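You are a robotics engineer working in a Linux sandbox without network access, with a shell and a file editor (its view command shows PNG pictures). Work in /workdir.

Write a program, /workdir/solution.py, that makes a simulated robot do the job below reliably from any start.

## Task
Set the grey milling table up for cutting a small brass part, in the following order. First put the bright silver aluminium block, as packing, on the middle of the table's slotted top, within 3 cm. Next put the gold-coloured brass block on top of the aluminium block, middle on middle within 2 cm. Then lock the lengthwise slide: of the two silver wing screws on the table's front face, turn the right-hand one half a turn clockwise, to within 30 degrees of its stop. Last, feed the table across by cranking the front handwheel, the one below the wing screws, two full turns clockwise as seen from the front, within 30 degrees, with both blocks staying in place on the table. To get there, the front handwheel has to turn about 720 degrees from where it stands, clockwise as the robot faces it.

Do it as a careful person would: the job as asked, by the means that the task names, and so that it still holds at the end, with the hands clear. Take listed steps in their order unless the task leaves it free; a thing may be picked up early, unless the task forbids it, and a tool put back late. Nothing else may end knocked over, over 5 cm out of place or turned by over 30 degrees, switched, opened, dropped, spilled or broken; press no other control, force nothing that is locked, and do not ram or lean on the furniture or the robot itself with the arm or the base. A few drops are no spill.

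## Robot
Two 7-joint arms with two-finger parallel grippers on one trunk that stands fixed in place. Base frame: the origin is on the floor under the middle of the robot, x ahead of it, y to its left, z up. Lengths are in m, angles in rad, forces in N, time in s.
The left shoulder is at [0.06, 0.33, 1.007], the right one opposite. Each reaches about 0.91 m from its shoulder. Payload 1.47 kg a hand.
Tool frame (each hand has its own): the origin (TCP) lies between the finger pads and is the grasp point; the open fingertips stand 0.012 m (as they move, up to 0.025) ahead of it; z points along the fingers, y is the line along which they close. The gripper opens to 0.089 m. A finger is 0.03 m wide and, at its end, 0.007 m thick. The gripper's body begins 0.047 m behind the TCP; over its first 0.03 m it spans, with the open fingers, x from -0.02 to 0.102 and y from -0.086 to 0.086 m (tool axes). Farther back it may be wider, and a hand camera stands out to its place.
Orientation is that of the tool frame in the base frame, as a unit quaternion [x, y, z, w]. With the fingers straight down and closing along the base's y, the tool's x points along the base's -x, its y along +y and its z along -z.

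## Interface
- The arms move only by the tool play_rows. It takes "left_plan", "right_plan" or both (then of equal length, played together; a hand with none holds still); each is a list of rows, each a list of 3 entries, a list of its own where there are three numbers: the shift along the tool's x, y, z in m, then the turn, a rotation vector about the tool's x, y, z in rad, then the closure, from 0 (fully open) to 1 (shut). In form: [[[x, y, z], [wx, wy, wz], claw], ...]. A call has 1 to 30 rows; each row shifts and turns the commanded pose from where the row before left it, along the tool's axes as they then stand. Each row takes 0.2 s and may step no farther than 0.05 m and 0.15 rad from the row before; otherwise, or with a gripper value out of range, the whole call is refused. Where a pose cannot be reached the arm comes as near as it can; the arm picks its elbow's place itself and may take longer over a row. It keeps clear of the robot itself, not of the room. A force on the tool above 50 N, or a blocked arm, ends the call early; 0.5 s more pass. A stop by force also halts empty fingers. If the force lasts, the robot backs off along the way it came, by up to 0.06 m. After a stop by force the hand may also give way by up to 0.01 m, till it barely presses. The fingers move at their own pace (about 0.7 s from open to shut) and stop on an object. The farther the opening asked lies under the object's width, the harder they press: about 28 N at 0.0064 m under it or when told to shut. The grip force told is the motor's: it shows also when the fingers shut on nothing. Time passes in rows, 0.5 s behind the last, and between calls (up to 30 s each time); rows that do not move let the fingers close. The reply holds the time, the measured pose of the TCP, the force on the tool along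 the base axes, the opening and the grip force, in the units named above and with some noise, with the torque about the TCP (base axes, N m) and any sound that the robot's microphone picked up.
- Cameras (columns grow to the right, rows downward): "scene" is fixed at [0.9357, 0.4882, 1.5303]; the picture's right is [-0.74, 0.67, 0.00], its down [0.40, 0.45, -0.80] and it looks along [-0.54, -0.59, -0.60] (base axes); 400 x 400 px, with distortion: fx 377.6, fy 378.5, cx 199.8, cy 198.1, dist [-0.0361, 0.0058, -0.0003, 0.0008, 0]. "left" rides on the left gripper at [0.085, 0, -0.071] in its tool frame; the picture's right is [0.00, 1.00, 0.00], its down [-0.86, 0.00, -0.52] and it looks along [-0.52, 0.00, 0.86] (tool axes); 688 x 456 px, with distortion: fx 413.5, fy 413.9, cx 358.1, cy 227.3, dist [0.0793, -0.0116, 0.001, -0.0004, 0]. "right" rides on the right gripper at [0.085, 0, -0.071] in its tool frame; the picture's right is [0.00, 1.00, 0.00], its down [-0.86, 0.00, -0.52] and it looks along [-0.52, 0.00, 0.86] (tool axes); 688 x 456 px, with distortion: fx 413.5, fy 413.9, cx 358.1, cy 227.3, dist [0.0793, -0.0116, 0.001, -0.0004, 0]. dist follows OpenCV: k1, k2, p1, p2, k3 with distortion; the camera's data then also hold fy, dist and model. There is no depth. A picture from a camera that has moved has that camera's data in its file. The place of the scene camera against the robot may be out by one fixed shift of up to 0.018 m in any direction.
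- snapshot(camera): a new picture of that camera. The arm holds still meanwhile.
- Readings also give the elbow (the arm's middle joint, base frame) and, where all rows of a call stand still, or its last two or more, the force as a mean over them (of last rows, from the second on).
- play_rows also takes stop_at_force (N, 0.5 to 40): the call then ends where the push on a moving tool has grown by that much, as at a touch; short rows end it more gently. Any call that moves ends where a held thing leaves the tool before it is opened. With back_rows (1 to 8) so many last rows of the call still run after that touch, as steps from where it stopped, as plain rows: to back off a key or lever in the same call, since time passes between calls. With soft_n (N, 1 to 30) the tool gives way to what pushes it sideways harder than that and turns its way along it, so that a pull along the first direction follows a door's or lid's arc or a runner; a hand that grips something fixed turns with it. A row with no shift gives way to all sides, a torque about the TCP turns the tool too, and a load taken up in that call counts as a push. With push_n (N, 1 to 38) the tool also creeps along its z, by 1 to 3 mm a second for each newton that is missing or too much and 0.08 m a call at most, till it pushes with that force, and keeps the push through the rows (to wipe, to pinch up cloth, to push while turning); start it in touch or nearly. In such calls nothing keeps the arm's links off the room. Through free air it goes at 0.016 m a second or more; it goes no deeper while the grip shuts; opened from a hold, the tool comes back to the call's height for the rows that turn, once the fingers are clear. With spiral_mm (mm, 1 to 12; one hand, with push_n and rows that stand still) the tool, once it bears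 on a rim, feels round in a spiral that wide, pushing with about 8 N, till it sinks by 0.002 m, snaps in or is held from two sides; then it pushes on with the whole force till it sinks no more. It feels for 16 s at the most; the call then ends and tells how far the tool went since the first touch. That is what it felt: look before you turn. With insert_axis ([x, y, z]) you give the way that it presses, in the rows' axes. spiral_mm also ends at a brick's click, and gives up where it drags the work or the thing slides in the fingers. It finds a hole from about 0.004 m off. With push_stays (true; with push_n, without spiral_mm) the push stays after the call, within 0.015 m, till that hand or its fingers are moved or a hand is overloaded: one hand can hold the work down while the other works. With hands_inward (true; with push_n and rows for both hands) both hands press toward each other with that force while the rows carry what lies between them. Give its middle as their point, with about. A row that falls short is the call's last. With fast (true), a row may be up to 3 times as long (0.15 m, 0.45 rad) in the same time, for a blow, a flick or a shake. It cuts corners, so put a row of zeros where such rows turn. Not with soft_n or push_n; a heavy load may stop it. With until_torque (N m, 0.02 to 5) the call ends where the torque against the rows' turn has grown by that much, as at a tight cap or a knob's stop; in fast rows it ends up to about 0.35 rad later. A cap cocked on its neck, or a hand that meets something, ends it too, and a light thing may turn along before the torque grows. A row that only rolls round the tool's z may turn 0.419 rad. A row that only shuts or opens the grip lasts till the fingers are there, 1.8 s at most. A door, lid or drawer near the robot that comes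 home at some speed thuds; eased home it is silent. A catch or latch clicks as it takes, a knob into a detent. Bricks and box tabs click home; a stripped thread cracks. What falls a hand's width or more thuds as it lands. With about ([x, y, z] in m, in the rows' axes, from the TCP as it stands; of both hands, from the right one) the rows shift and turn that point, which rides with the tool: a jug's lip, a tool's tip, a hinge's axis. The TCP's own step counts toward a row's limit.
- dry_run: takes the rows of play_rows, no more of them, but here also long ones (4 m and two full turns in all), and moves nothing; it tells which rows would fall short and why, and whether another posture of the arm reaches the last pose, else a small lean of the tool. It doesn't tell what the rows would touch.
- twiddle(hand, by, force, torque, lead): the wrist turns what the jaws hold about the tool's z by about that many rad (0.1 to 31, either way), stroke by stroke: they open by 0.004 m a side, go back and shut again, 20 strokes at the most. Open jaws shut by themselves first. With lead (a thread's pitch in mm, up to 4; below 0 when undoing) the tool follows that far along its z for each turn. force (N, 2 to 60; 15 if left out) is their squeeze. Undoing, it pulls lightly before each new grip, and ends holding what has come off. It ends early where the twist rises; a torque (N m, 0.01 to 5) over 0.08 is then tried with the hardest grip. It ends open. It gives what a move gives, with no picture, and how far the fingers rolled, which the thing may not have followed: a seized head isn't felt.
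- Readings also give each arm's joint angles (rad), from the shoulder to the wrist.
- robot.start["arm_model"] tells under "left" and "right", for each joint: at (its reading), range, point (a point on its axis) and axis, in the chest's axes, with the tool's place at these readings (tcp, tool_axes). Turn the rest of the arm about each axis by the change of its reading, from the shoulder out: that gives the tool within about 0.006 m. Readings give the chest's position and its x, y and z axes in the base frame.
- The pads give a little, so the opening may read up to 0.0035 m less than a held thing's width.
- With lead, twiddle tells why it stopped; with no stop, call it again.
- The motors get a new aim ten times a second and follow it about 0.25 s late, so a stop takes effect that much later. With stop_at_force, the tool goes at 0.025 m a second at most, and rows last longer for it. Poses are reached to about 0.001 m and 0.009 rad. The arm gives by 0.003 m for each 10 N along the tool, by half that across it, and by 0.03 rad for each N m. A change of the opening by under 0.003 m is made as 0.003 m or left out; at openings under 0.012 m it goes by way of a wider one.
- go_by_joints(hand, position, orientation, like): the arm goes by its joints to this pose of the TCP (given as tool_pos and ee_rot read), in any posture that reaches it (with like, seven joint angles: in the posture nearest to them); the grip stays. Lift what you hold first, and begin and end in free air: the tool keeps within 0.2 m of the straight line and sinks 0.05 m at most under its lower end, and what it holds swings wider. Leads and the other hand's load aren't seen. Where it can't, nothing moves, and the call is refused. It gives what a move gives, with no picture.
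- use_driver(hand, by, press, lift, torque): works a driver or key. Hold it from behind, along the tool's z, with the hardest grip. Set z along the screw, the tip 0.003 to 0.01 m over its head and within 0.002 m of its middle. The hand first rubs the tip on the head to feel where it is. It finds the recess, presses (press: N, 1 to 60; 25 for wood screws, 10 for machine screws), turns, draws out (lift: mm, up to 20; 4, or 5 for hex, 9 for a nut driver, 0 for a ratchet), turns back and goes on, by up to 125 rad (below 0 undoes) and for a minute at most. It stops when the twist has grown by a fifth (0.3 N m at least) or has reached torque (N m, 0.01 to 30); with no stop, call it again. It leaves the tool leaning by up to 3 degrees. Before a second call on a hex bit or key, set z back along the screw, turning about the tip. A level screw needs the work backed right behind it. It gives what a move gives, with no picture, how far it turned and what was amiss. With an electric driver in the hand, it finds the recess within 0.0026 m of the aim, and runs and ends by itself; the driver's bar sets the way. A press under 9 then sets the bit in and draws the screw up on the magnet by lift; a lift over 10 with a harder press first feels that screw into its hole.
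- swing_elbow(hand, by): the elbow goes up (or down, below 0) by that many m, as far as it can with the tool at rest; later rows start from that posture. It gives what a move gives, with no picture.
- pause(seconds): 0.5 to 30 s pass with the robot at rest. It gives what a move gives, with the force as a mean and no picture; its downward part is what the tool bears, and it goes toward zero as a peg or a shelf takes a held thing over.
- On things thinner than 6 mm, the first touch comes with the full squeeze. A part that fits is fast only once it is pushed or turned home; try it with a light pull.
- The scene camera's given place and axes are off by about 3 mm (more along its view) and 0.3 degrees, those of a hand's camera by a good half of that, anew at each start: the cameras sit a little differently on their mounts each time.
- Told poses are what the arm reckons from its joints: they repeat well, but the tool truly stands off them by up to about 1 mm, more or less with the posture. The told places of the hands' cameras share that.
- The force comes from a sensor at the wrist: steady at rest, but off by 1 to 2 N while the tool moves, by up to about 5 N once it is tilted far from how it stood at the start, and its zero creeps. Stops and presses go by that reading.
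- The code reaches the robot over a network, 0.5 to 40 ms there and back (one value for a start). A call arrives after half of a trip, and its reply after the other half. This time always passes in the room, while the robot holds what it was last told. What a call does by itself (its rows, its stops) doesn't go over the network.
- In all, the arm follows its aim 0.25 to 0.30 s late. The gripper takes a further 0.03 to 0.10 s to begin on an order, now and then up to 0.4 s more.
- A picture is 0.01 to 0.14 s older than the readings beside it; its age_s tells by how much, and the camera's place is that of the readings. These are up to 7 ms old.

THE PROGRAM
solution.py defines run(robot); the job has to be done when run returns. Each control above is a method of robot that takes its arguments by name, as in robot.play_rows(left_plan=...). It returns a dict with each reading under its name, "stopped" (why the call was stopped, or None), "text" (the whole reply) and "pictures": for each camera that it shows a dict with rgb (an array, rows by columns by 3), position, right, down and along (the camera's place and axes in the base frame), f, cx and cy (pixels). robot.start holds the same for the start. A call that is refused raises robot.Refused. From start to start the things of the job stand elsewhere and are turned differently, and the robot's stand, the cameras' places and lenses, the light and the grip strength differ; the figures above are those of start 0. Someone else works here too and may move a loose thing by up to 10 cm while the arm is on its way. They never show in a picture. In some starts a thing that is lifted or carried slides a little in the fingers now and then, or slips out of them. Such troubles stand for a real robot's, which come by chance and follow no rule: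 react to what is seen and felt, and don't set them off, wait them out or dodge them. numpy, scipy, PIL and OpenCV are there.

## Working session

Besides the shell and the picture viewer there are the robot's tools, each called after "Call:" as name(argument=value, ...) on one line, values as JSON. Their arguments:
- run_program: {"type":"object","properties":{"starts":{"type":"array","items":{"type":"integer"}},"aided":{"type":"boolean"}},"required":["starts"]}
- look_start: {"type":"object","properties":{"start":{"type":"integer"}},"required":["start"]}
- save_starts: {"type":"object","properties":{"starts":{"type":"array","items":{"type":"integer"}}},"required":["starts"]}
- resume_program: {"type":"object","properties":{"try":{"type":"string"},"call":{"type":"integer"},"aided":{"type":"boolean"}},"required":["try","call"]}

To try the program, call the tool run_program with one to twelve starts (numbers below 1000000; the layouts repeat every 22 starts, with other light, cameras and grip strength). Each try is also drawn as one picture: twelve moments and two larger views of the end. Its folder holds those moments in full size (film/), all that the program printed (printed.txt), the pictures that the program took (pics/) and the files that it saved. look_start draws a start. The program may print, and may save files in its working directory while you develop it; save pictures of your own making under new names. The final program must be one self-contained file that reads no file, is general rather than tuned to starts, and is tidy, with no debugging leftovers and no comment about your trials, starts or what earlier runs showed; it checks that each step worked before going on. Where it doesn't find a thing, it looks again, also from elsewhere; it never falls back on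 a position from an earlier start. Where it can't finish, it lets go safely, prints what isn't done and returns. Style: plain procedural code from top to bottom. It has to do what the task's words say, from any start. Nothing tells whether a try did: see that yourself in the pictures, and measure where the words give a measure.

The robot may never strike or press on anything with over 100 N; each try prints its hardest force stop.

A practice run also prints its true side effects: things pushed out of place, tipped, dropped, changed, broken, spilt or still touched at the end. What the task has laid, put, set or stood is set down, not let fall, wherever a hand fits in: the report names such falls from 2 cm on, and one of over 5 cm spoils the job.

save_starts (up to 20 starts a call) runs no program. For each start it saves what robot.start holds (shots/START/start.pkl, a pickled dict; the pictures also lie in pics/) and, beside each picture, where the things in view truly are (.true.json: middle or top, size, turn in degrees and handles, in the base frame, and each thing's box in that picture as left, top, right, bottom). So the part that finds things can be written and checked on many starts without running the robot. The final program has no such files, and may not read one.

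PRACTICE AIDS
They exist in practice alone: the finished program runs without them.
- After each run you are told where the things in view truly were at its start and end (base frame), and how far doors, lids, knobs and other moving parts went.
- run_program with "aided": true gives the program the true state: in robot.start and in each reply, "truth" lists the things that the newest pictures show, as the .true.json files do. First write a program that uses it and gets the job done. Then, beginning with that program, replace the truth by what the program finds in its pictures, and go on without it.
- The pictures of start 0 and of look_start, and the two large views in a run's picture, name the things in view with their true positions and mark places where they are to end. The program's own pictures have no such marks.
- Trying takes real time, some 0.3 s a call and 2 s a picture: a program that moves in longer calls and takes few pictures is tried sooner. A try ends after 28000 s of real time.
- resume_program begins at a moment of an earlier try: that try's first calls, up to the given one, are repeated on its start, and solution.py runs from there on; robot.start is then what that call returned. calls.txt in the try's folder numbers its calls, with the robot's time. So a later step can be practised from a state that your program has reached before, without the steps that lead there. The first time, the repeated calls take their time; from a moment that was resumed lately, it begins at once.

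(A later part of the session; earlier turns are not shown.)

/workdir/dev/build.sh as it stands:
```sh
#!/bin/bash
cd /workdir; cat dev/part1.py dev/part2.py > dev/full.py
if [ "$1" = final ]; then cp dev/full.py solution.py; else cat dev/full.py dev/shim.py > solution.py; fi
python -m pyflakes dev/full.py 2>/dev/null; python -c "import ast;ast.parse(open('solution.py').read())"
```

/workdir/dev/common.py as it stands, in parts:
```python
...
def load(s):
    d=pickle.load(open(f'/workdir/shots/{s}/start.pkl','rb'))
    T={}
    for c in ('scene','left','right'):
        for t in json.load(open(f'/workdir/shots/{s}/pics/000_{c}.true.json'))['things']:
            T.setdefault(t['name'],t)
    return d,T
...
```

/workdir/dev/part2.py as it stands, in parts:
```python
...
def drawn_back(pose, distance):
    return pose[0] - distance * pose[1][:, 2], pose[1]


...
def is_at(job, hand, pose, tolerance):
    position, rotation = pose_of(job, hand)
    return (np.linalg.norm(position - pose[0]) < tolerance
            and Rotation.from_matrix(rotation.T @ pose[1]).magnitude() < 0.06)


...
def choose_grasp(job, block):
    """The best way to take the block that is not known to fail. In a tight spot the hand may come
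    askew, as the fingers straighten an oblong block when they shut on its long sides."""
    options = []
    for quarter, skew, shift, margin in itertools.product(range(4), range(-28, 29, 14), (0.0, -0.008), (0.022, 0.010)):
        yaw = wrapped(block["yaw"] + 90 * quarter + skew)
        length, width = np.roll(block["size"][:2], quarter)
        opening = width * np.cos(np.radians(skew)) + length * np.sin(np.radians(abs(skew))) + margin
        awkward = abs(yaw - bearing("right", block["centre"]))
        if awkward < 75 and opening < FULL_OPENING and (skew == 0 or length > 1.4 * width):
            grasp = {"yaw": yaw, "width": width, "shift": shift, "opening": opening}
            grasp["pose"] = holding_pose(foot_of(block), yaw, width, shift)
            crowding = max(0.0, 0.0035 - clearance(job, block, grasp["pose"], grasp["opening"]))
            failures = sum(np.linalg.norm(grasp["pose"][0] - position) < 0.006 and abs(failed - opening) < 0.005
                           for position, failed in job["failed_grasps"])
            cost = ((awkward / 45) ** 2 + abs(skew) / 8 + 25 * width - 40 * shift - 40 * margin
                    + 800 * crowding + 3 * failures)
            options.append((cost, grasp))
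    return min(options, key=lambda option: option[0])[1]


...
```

```bash
cd /workdir && python dev/sum.py 025; ls runs/023_start1013/pics | tr '\n' ' '; cat runs/023_start1013/pics/048_right.json 2>/dev/null | head -50; cat dev/mont.py; cat dev/rv.py; grep -n "choose_grasp\|follow" runs/025_start1013/log.txt runs/025_start1017/log.txt | cut -c1-200
```

```text
025_start1007 q6min 0.2 Fb.74 Fa.86 Ha.83 F- Fa.79 Fb.75 Hb.80 Ra.78 Fb.66 Pa.78 w172/0.84 w42/0.80 w156/0.78 c341/0.75 c342/0.74 Fb.67 Pa.80
025_start1013 q6min 0.3 Fb.75 Fa.82 Ha.86 F- Fa.81 Fb.76 Hb.83 Ra.80 Fb.68 Pa.81 w172/0.85 w40/0.81 w158/0.78 c338/0.75 c343/0.74 Fb.68 Pa.81
025_start1017 q6min 0.2 Fb.72 Fa.78 Ha.82 F- Fa.80 Fb.72 Hb.73 Ra.80 Fb.67 Pa.79 w172/0.86 w40/0.81 w158/0.78 c338/0.75 c340/0.75 Fb.68 Pa.80
000_left.json 000_left.png 000_right.json 000_right.png 000_scene.json 000_scene.png 007_right.json 007_right.png 011_right.json 011_right.png 014_right.json 014_right.png 018_right.json 018_right.png 021_right.json 021_right.png 029_right.json 029_right.png 042_right.json 042_right.png 046_right.json 046_right.png 050_right.json 050_right.png 053_right.json 053_right.png 060_right.json 060_right.png 067_right.json 067_right.png 074_right.json 074_right.png 078_right.json 078_right.png 081_right.json 081_right.png 085_right.json 085_right.png 088_right.json 088_right.png 095_right.json 095_right.png 101_right.json 101_right.png 111_right.json 111_right.png 115_right.json 115_right.png 121_left.json 121_left.png 124_left.json 124_left.png 128_left.json 128_left.png 141_left.json 141_left.png 144_left.json 144_left.png 157_left.json 157_left.png 160_left.json 160_left.png 163_left.json 163_left.png 167_left.json 167_left.png 185_left.json 185_left.png 188_left.json 188_left.png 193_right.json 193_right.png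 196_right.json 196_right.png import sys
from PIL import Image
out=sys.argv[1]; n=int(sys.argv[2]); fs=sys.argv[3:]
ims=[Image.open(f).convert('RGB') for f in fs]
w=max(i.width for i in ims); h=max(i.height for i in ims)
W=Image.new('RGB',(w*n,h*((len(ims)+n-1)//n)))
for i,im in enumerate(ims): W.paste(im,((i%n)*w,(i//n)*h))
W.save(out)
"""load the views of a dev run"""
import sys,glob,json,time,pickle,re; sys.path.insert(0,'/workdir/dev')
from part1 import *
from common import loadpic,save
np.set_printoptions(precision=4,suppress=True,linewidth=200)
def run_views(run):
    d=f'/workdir/runs/{run}'
    snaps=pickle.load(open(d+'/snaps.pkl','rb'))
    fs=[f for f in sorted(glob.glob(d+'/pics/*.png')) if '/000_' not in f]
    out={}
    for (n,hand,r),f in zip(snaps,fs):
        out[n]=make_view(hand,loadpic(f),r); out[n]['file']=f
    return out
def draw(view,block,col=(0,255,0),im=None):
    im=view['rgb'].astype(np.uint8).copy() if im is None else im
    for e in EDGES:
        p=project(view,block_points(block,e)); cv2.line(im,tuple((p[0]*16).astype(int).tolist()),tuple((p[1]*16).astype(int).tolist()),col,1,cv2.LINE_AA,4)
    return im
runs/025_start1013/log.txt:18:  > choose_grasp  {'yaw': '21.868', 'width': '0.04', 'shift': '0.0', 'opening': '0.062'} (0.1s)
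runs/025_start1013/log.txt:24:  > follow_block  aluminium [0.5103, -0.1648, 0.8935] yaw 23 h 0.03 sc 0.86 (0.5s)
runs/025_start1013/log.txt:25:  > choose_grasp  {'yaw': '23.068', 'width': '0.04', 'shift': '0.0', 'opening': '0.062'} (0.1s)
runs/025_start1013/log.txt:46:  > choose_grasp  {'yaw': '14.468', 'width': '0.025', 'shift': '0.0', 'opening': '0.0584'} (0.1s)
runs/025_start1013/log.txt:52:  > follow_block  brass [0.4916, -0.0507, 0.8919] yaw 0 h 0.025 sc 0.83 (0.5s)
runs/025_start1013/log.txt:53:  > choose_grasp  {'yaw': '14.24', 'width': '0.025', 'shift': '0.0', 'opening': '0.0584'} (0.1s)
runs/025_start1017/log.txt:18:  > choose_grasp  {'yaw': '0.432', 'width': '0.04', 'shift': '0.0', 'opening': '0.062'} (0.1s)
runs/025_start1017/log.txt:24:  > follow_block  aluminium [0.5604, -0.1493, 0.8976] yaw 0 h 0.03 sc 0.82 (0.5s)
runs/025_start1017/log.txt:25:  > choose_grasp  {'yaw': '0.21', 'width': '0.04', 'shift': '0.0', 'opening': '0.062'} (0.1s)
runs/025_start1017/log.txt:46:  > choose_grasp  {'yaw': '28.0', 'width': '0.025', 'shift': '-0.008', 'opening': '0.0675'} (0.1s)
runs/025_start1017/log.txt:52:  > follow_block  brass [0.5772, -0.039, 0.8951] yaw 0 h 0.025 sc 0.73 (0.5s)
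runs/025_start1017/log.txt:53:  > choose_grasp  {'yaw': '28.403', 'width': '0.025', 'shift': '-0.008', 'opening': '0.0675'} (0.1s)
```

```bash
cd /workdir && P=runs/023_start1013/pics; python dev/mont.py /tmp/m.png 2 $P/060_right.png $P/067_right.png $P/074_right.png $P/095_right.png; for n in 060 067 074 095; do python -c "
import json;d=json.load(open('$P/${n}_right.json'));print(d['position'],d['right'],d['along'])"; done; cat dev/t19.py
```

```text
[0.4461, -0.0626, 1.077] [0.2496, -0.9684, -0.0033] [0.2309, 0.0627, -0.9709]
[0.4423, -0.0498, 1.0763] [-0.0018, -1.0, 0.0072] [0.2388, -0.0075, -0.971]
[0.4436, -0.0619, 1.0767] [0.2468, -0.969, -0.0025] [0.2333, 0.062, -0.9704]
[0.4458, -0.0622, 1.0771] [0.2575, -0.9663, -0.0017] [0.2284, 0.0626, -0.9716]
from full import *
from common import load
for s in range(22):
    T=load(s)[1]; M=np.array([*T['slotted table top'].get('top',T['slotted table top'].get('centre')),0,0,0.])
    B={n:{'name':n,'centre':np.array(T[n+' block']['centre']),'yaw':[v for k,v in T[n+' block'].items() if k in ('yaw','turned','yaw_deg','turn')][0]+90.,'size':np.array(BLOCKS[n])} for n in BLOCKS}
    job={'machine':{'right':M},'blocks':B,'failed_grasps':[]}; o=f'{s:2}'
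    for n in ('aluminium','brass'):
        g=choose_grasp(job,B[n]); o+=f" | {n[:2]} {np.round((B[n]['centre']-M[:3])[:2]*1e3).astype(int)} yaw {g['yaw']:.0f} skew {wrapped(g['yaw']-B[n]['yaw'],90):.0f} w {g['width']*1e3:.0f} sh {g['shift']*1e3:.0f} op {g['opening']*1e3:.0f} cl {clearance(job,B[n],g['pose'],g['opening'])*1e3:.1f}"
        job['blocks']={}
    print(o)
```

View /tmp/m.png

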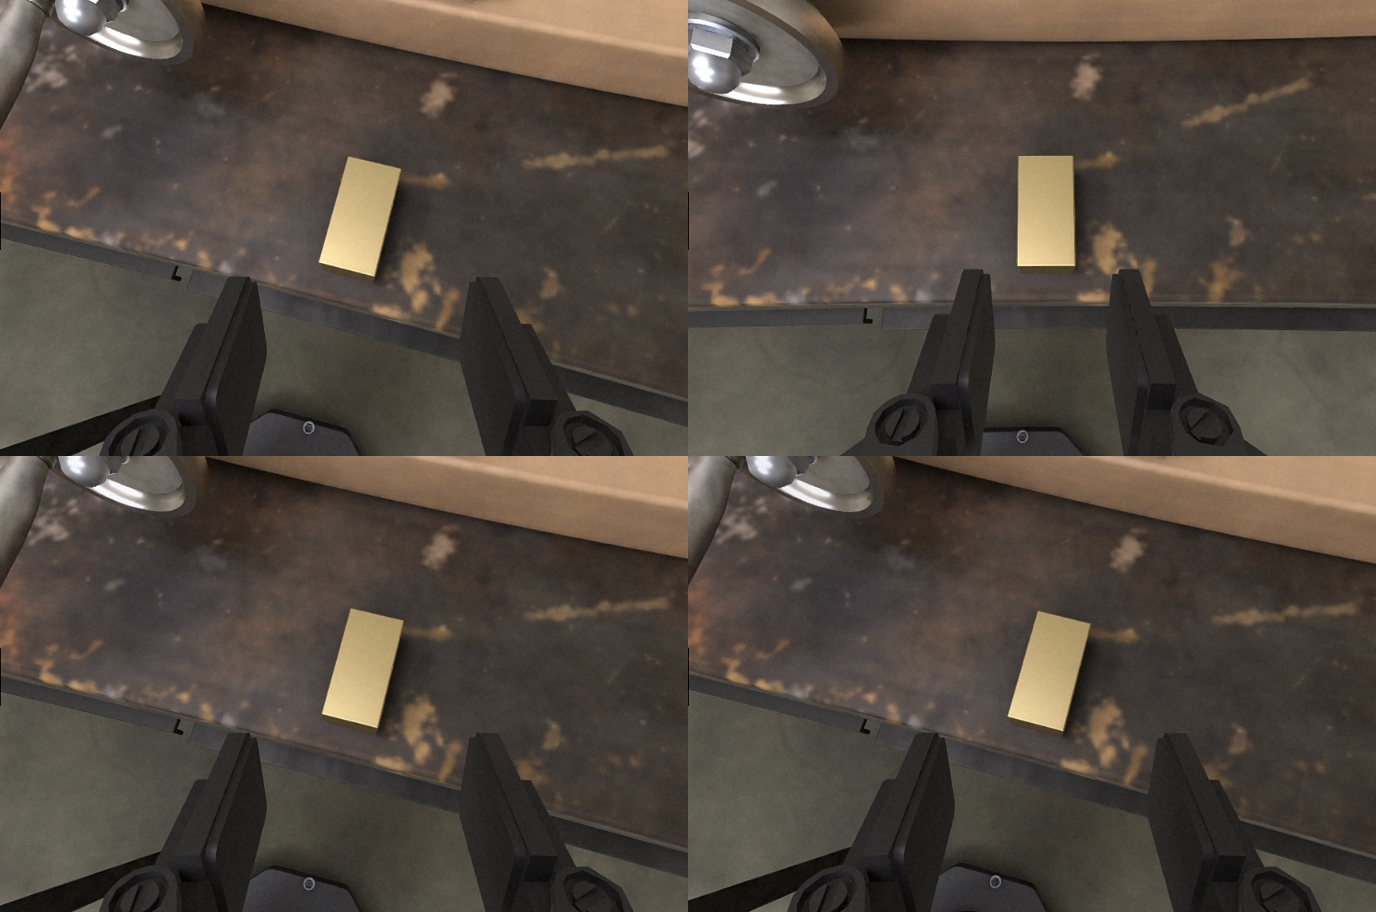

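```bash
cd /workdir && python - <<'EOF'
p='dev/part2.py'; s=open(p).read()
old='''            cost = ((awkward / 45) ** 2 + abs(skew) / 8 + 25 * width - 40 * shift - 40 * margin
                    + 800 * crowding + 3 * failures)
'''
new='''            lined_up = is_at(job, "right", drawn_back(grasp["pose"], 0.075), 0.005)
            cost = ((awkward / 45) ** 2 + abs(skew) / 8 + 25 * width - 40 * shift - 40 * margin
                    + 800 * crowding + 3 * failures - lined_up)
'''
assert old in s
s=s.replace(old,new)
open(p,'w').write(s)
EOF
dev/build.sh; cd dev; sed -i "s/job={'machine':{'right':M},/job={'readings':load(s)[0] if isinstance(load(s)[0],dict) and 'right_tool_pos' in load(s)[0] else __import__('pickle').load(open(f'\/workdir\/shots\/{s}\/start.pkl','rb')),'machine':{'right':M},/" t19.py; python t19.py; cat common.py
```

```text
 0 | al [-201 -186] yaw 19 skew 0 w 40 sh 0 op 62 cl 11.4 | br [-224 -118] yaw 0 skew 0 w 25 sh 0 op 47 cl 17.7
 1 | al [-203 -212] yaw 23 skew 0 w 40 sh 0 op 62 cl 39.3 | br [-221  -98] yaw 0 skew 0 w 25 sh 0 op 35 cl 2.4
 2 | al [-217 -211] yaw 14 skew 0 w 40 sh 0 op 62 cl 30.5 | br [-225 -101] yaw 0 skew 0 w 25 sh -8 op 47 cl 4.6
 3 | al [-205 -197] yaw 0 skew 0 w 40 sh 0 op 62 cl 21.9 | br [-211  -93] yaw 14 skew 14 w 25 sh -8 op 58 cl 8.9
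 4 | al [-205 -197] yaw 0 skew 0 w 40 sh 0 op 62 cl 21.9 | br [-222 -112] yaw 0 skew 0 w 25 sh 0 op 47 cl 11.7
 5 | al [-205 -197] yaw 0 skew 0 w 40 sh 0 op 62 cl 26.9 | br [-188  -87] yaw 28 skew 28 w 25 sh -8 op 68 cl 4.1
 6 | al [-186 -203] yaw 18 skew 0 w 60 sh 0 op 82 cl 23.7 | br [-205 -107] yaw 0 skew 0 w 25 sh 0 op 47 cl 6.7
 7 | al [-211 -184] yaw -11 skew 0 w 40 sh 0 op 62 cl 12.7 | br [-191 -112] yaw 0 skew 0 w 25 sh 0 op 47 cl 11.7
 8 | al [-219 -208] yaw -5 skew 0 w 60 sh 0 op 82 cl 23.7 | br [-205 -107] yaw 0 skew 0 w 25 sh 0 op 47 cl 6.7
 9 | al [-214 -195] yaw 10 skew 0 w 60 sh 0 op 82 cl 21.3 | br [-205 -107] yaw 0 skew 0 w 25 sh 0 op 47 cl 6.7
10 | al [-186 -214] yaw -18 skew 0 w 40 sh 0 op 62 cl 21.9 | br [-205 -107] yaw 0 skew 0 w 25 sh 0 op 47 cl 6.7
11 | al [-191 -212] yaw 35 skew 0 w 40 sh 0 op 62 cl 31.5 | br [-178 -125] yaw 0 skew 0 w 25 sh 0 op 47 cl 24.7
12 | al [-173 -217] yaw -24 skew 0 w 40 sh 0 op 62 cl 17.9 | br [-186  -93] yaw 90 skew 0 w 50 sh -8 op 72 cl 4.6
13 | al [-189 -209] yaw 18 skew 0 w 60 sh 0 op 82 cl 27.0 | br [-213 -102] yaw 0 skew 0 w 25 sh 0 op 35 cl 6.4
14 | al [-209 -214] yaw 66 skew 0 w 40 sh 0 op 62 cl 26.7 | br [-205 -107] yaw 0 skew 0 w 25 sh 0 op 47 cl 6.7
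15 | al [-205 -197] yaw 0 skew 0 w 40 sh 0 op 62 cl 24.5 | br [-183 -116] yaw 0 skew 0 w 25 sh 0 op 47 cl 15.7
16 | al [-217 -179] yaw 35 skew 0 w 60 sh 0 op 82 cl 5.7 | br [-220 -114] yaw 0 skew 0 w 25 sh 0 op 47 cl 13.7
17 | al [-214 -195] yaw 30 skew 0 w 40 sh 0 op 62 cl 21.4 | br [-211 -118] yaw 0 skew 0 w 25 sh 0 op 47 cl 17.7
18 | al [-206 -209] yaw -25 skew 0 w 40 sh 0 op 62 cl 21.9 | br [-189 -104] yaw 0 skew 0 w 25 sh 0 op 47 cl 3.7
19 | al [-205 -197] yaw 0 skew 0 w 40 sh 0 op 62 cl 21.9 | br [-212 -111] yaw 0 skew 0 w 25 sh 0 op 47 cl 10.7
20 | al [-164 -215] yaw -10 skew 0 w 60 sh 0 op 82 cl 16.3 | br [-182 -114] yaw 0 skew 0 w 25 sh 0 op 47 cl 13.7
21 | al [-179 -180] yaw -33 skew 0 w 40 sh 0 op 62 cl 13.4 | br [-191 -105] yaw 0 skew 0 w 25 sh 0 op 47 cl 4.7
import pickle, json, glob, numpy as np
def load(s):
    d=pickle.load(open(f'/workdir/shots/{s}/start.pkl','rb'))
    T={}
    for c in ('scene','left','right'):
        for t in json.load(open(f'/workdir/shots/{s}/pics/000_{c}.true.json'))['things']:
            T.setdefault(t['name'],t)
    return d,T
import cv2
from PIL import Image
def loadpic(path):
    p=json.load(open(path.replace('.png','.json')))
    p={k:(np.array(v) if isinstance(v,list) else v) for k,v in p.items()}
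    p['rgb']=np.array(Image.open(path).convert('RGB')); return p
def project(pic,P):
    P=np.asarray(P,float); d=P-pic['position']
    z=d@pic['along']; x=d@pic['right']/z; y=d@pic['down']/z
    k1,k2,p1,p2,k3=pic['dist']; r2=x*x+y*y; s=1+r2*(k1+r2*(k2+r2*k3))
    u=x*s+2*p1*x*y+p2*(r2+2*x*x); v=y*s+p1*(r2+2*y*y)+2*p2*x*y
    return np.stack([pic['f']*u+pic['cx'],pic['fy']*v+pic['cy']],-1)
def ortho(pic,o,eu,ev,ur,vr,res,grid=0.01):
    us=np.arange(ur[0],ur[1],res*np.sign(ur[1]-ur[0])); vs=np.arange(vr[0],vr[1],res*np.sign(vr[1]-vr[0]))
    P=np.array(o)+us[None,:,None]*np.array(eu)+vs[:,None,None]*np.array(ev)
    uv=project(pic,P).astype(np.float32)
    im=cv2.remap(pic['rgb'],uv[...,0],uv[...,1],cv2.INTER_CUBIC)
    if grid:
        ov=im.copy()
        for k in range(int(np.ceil(min(ur)/grid)),int(max(ur)/grid)+1):
            c=int(round(abs(k*grid-ur[0])/res)); cv2.line(ov,(c,0),(c,len(vs)),(0,255,255),1)
        for k in range(int(np.ceil(min(vr)/grid)),int(max(vr)/grid)+1):
            c=int(round(abs(k*grid-vr[0])/res)); cv2.line(ov,(0,c),(len(us),c),(0,255,255),1)
        im=cv2.addWeighted(im,0.75,ov,0.25,0)
        for k in range(int(np.ceil(min(ur)/grid)),int(max(ur)/grid)+1):
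            c=int(round(abs(k*grid-ur[0])/res)); cv2.putText(im,f'{k*grid*1000:.0f}',(c+1,10),0,0.33,(255,255,0),1)
        for k in range(int(np.ceil(min(vr)/grid)),int(max(vr)/grid)+1):
            c=int(round(abs(k*grid-vr[0])/res)); cv2.putText(im,f'{k*grid*1000:.0f}',(1,c-1),0,0.33,(255,255,0),1)
    return im
def save(ims,path,n=1):
    w=max(i.shape[1] for i in ims); h=max(i.shape[0] for i in ims)
    W=np.zeros((h*((len(ims)+n-1)//n),w*n,3),np.uint8)
    for i,im in enumerate(ims):
        if im.ndim==2: im=np.repeat(im[...,None],3,2)
        W[(i//n)*h:(i//n)*h+im.shape[0],(i%n)*w:(i%n)*w+im.shape[1]]=im
    Image.fromarray(W).save(path)
```

```bash
cd /workdir && dev/build.sh final && md5sum solution.py && wc -l solution.py && awk 'length>120' solution.py | wc -l && grep -n "open(\|pickle\|truth\|_log" solution.py
```

```text
f663de6e006e6ea8e2dbc4ec0ac0b721  solution.py
1048 solution.py
0
```

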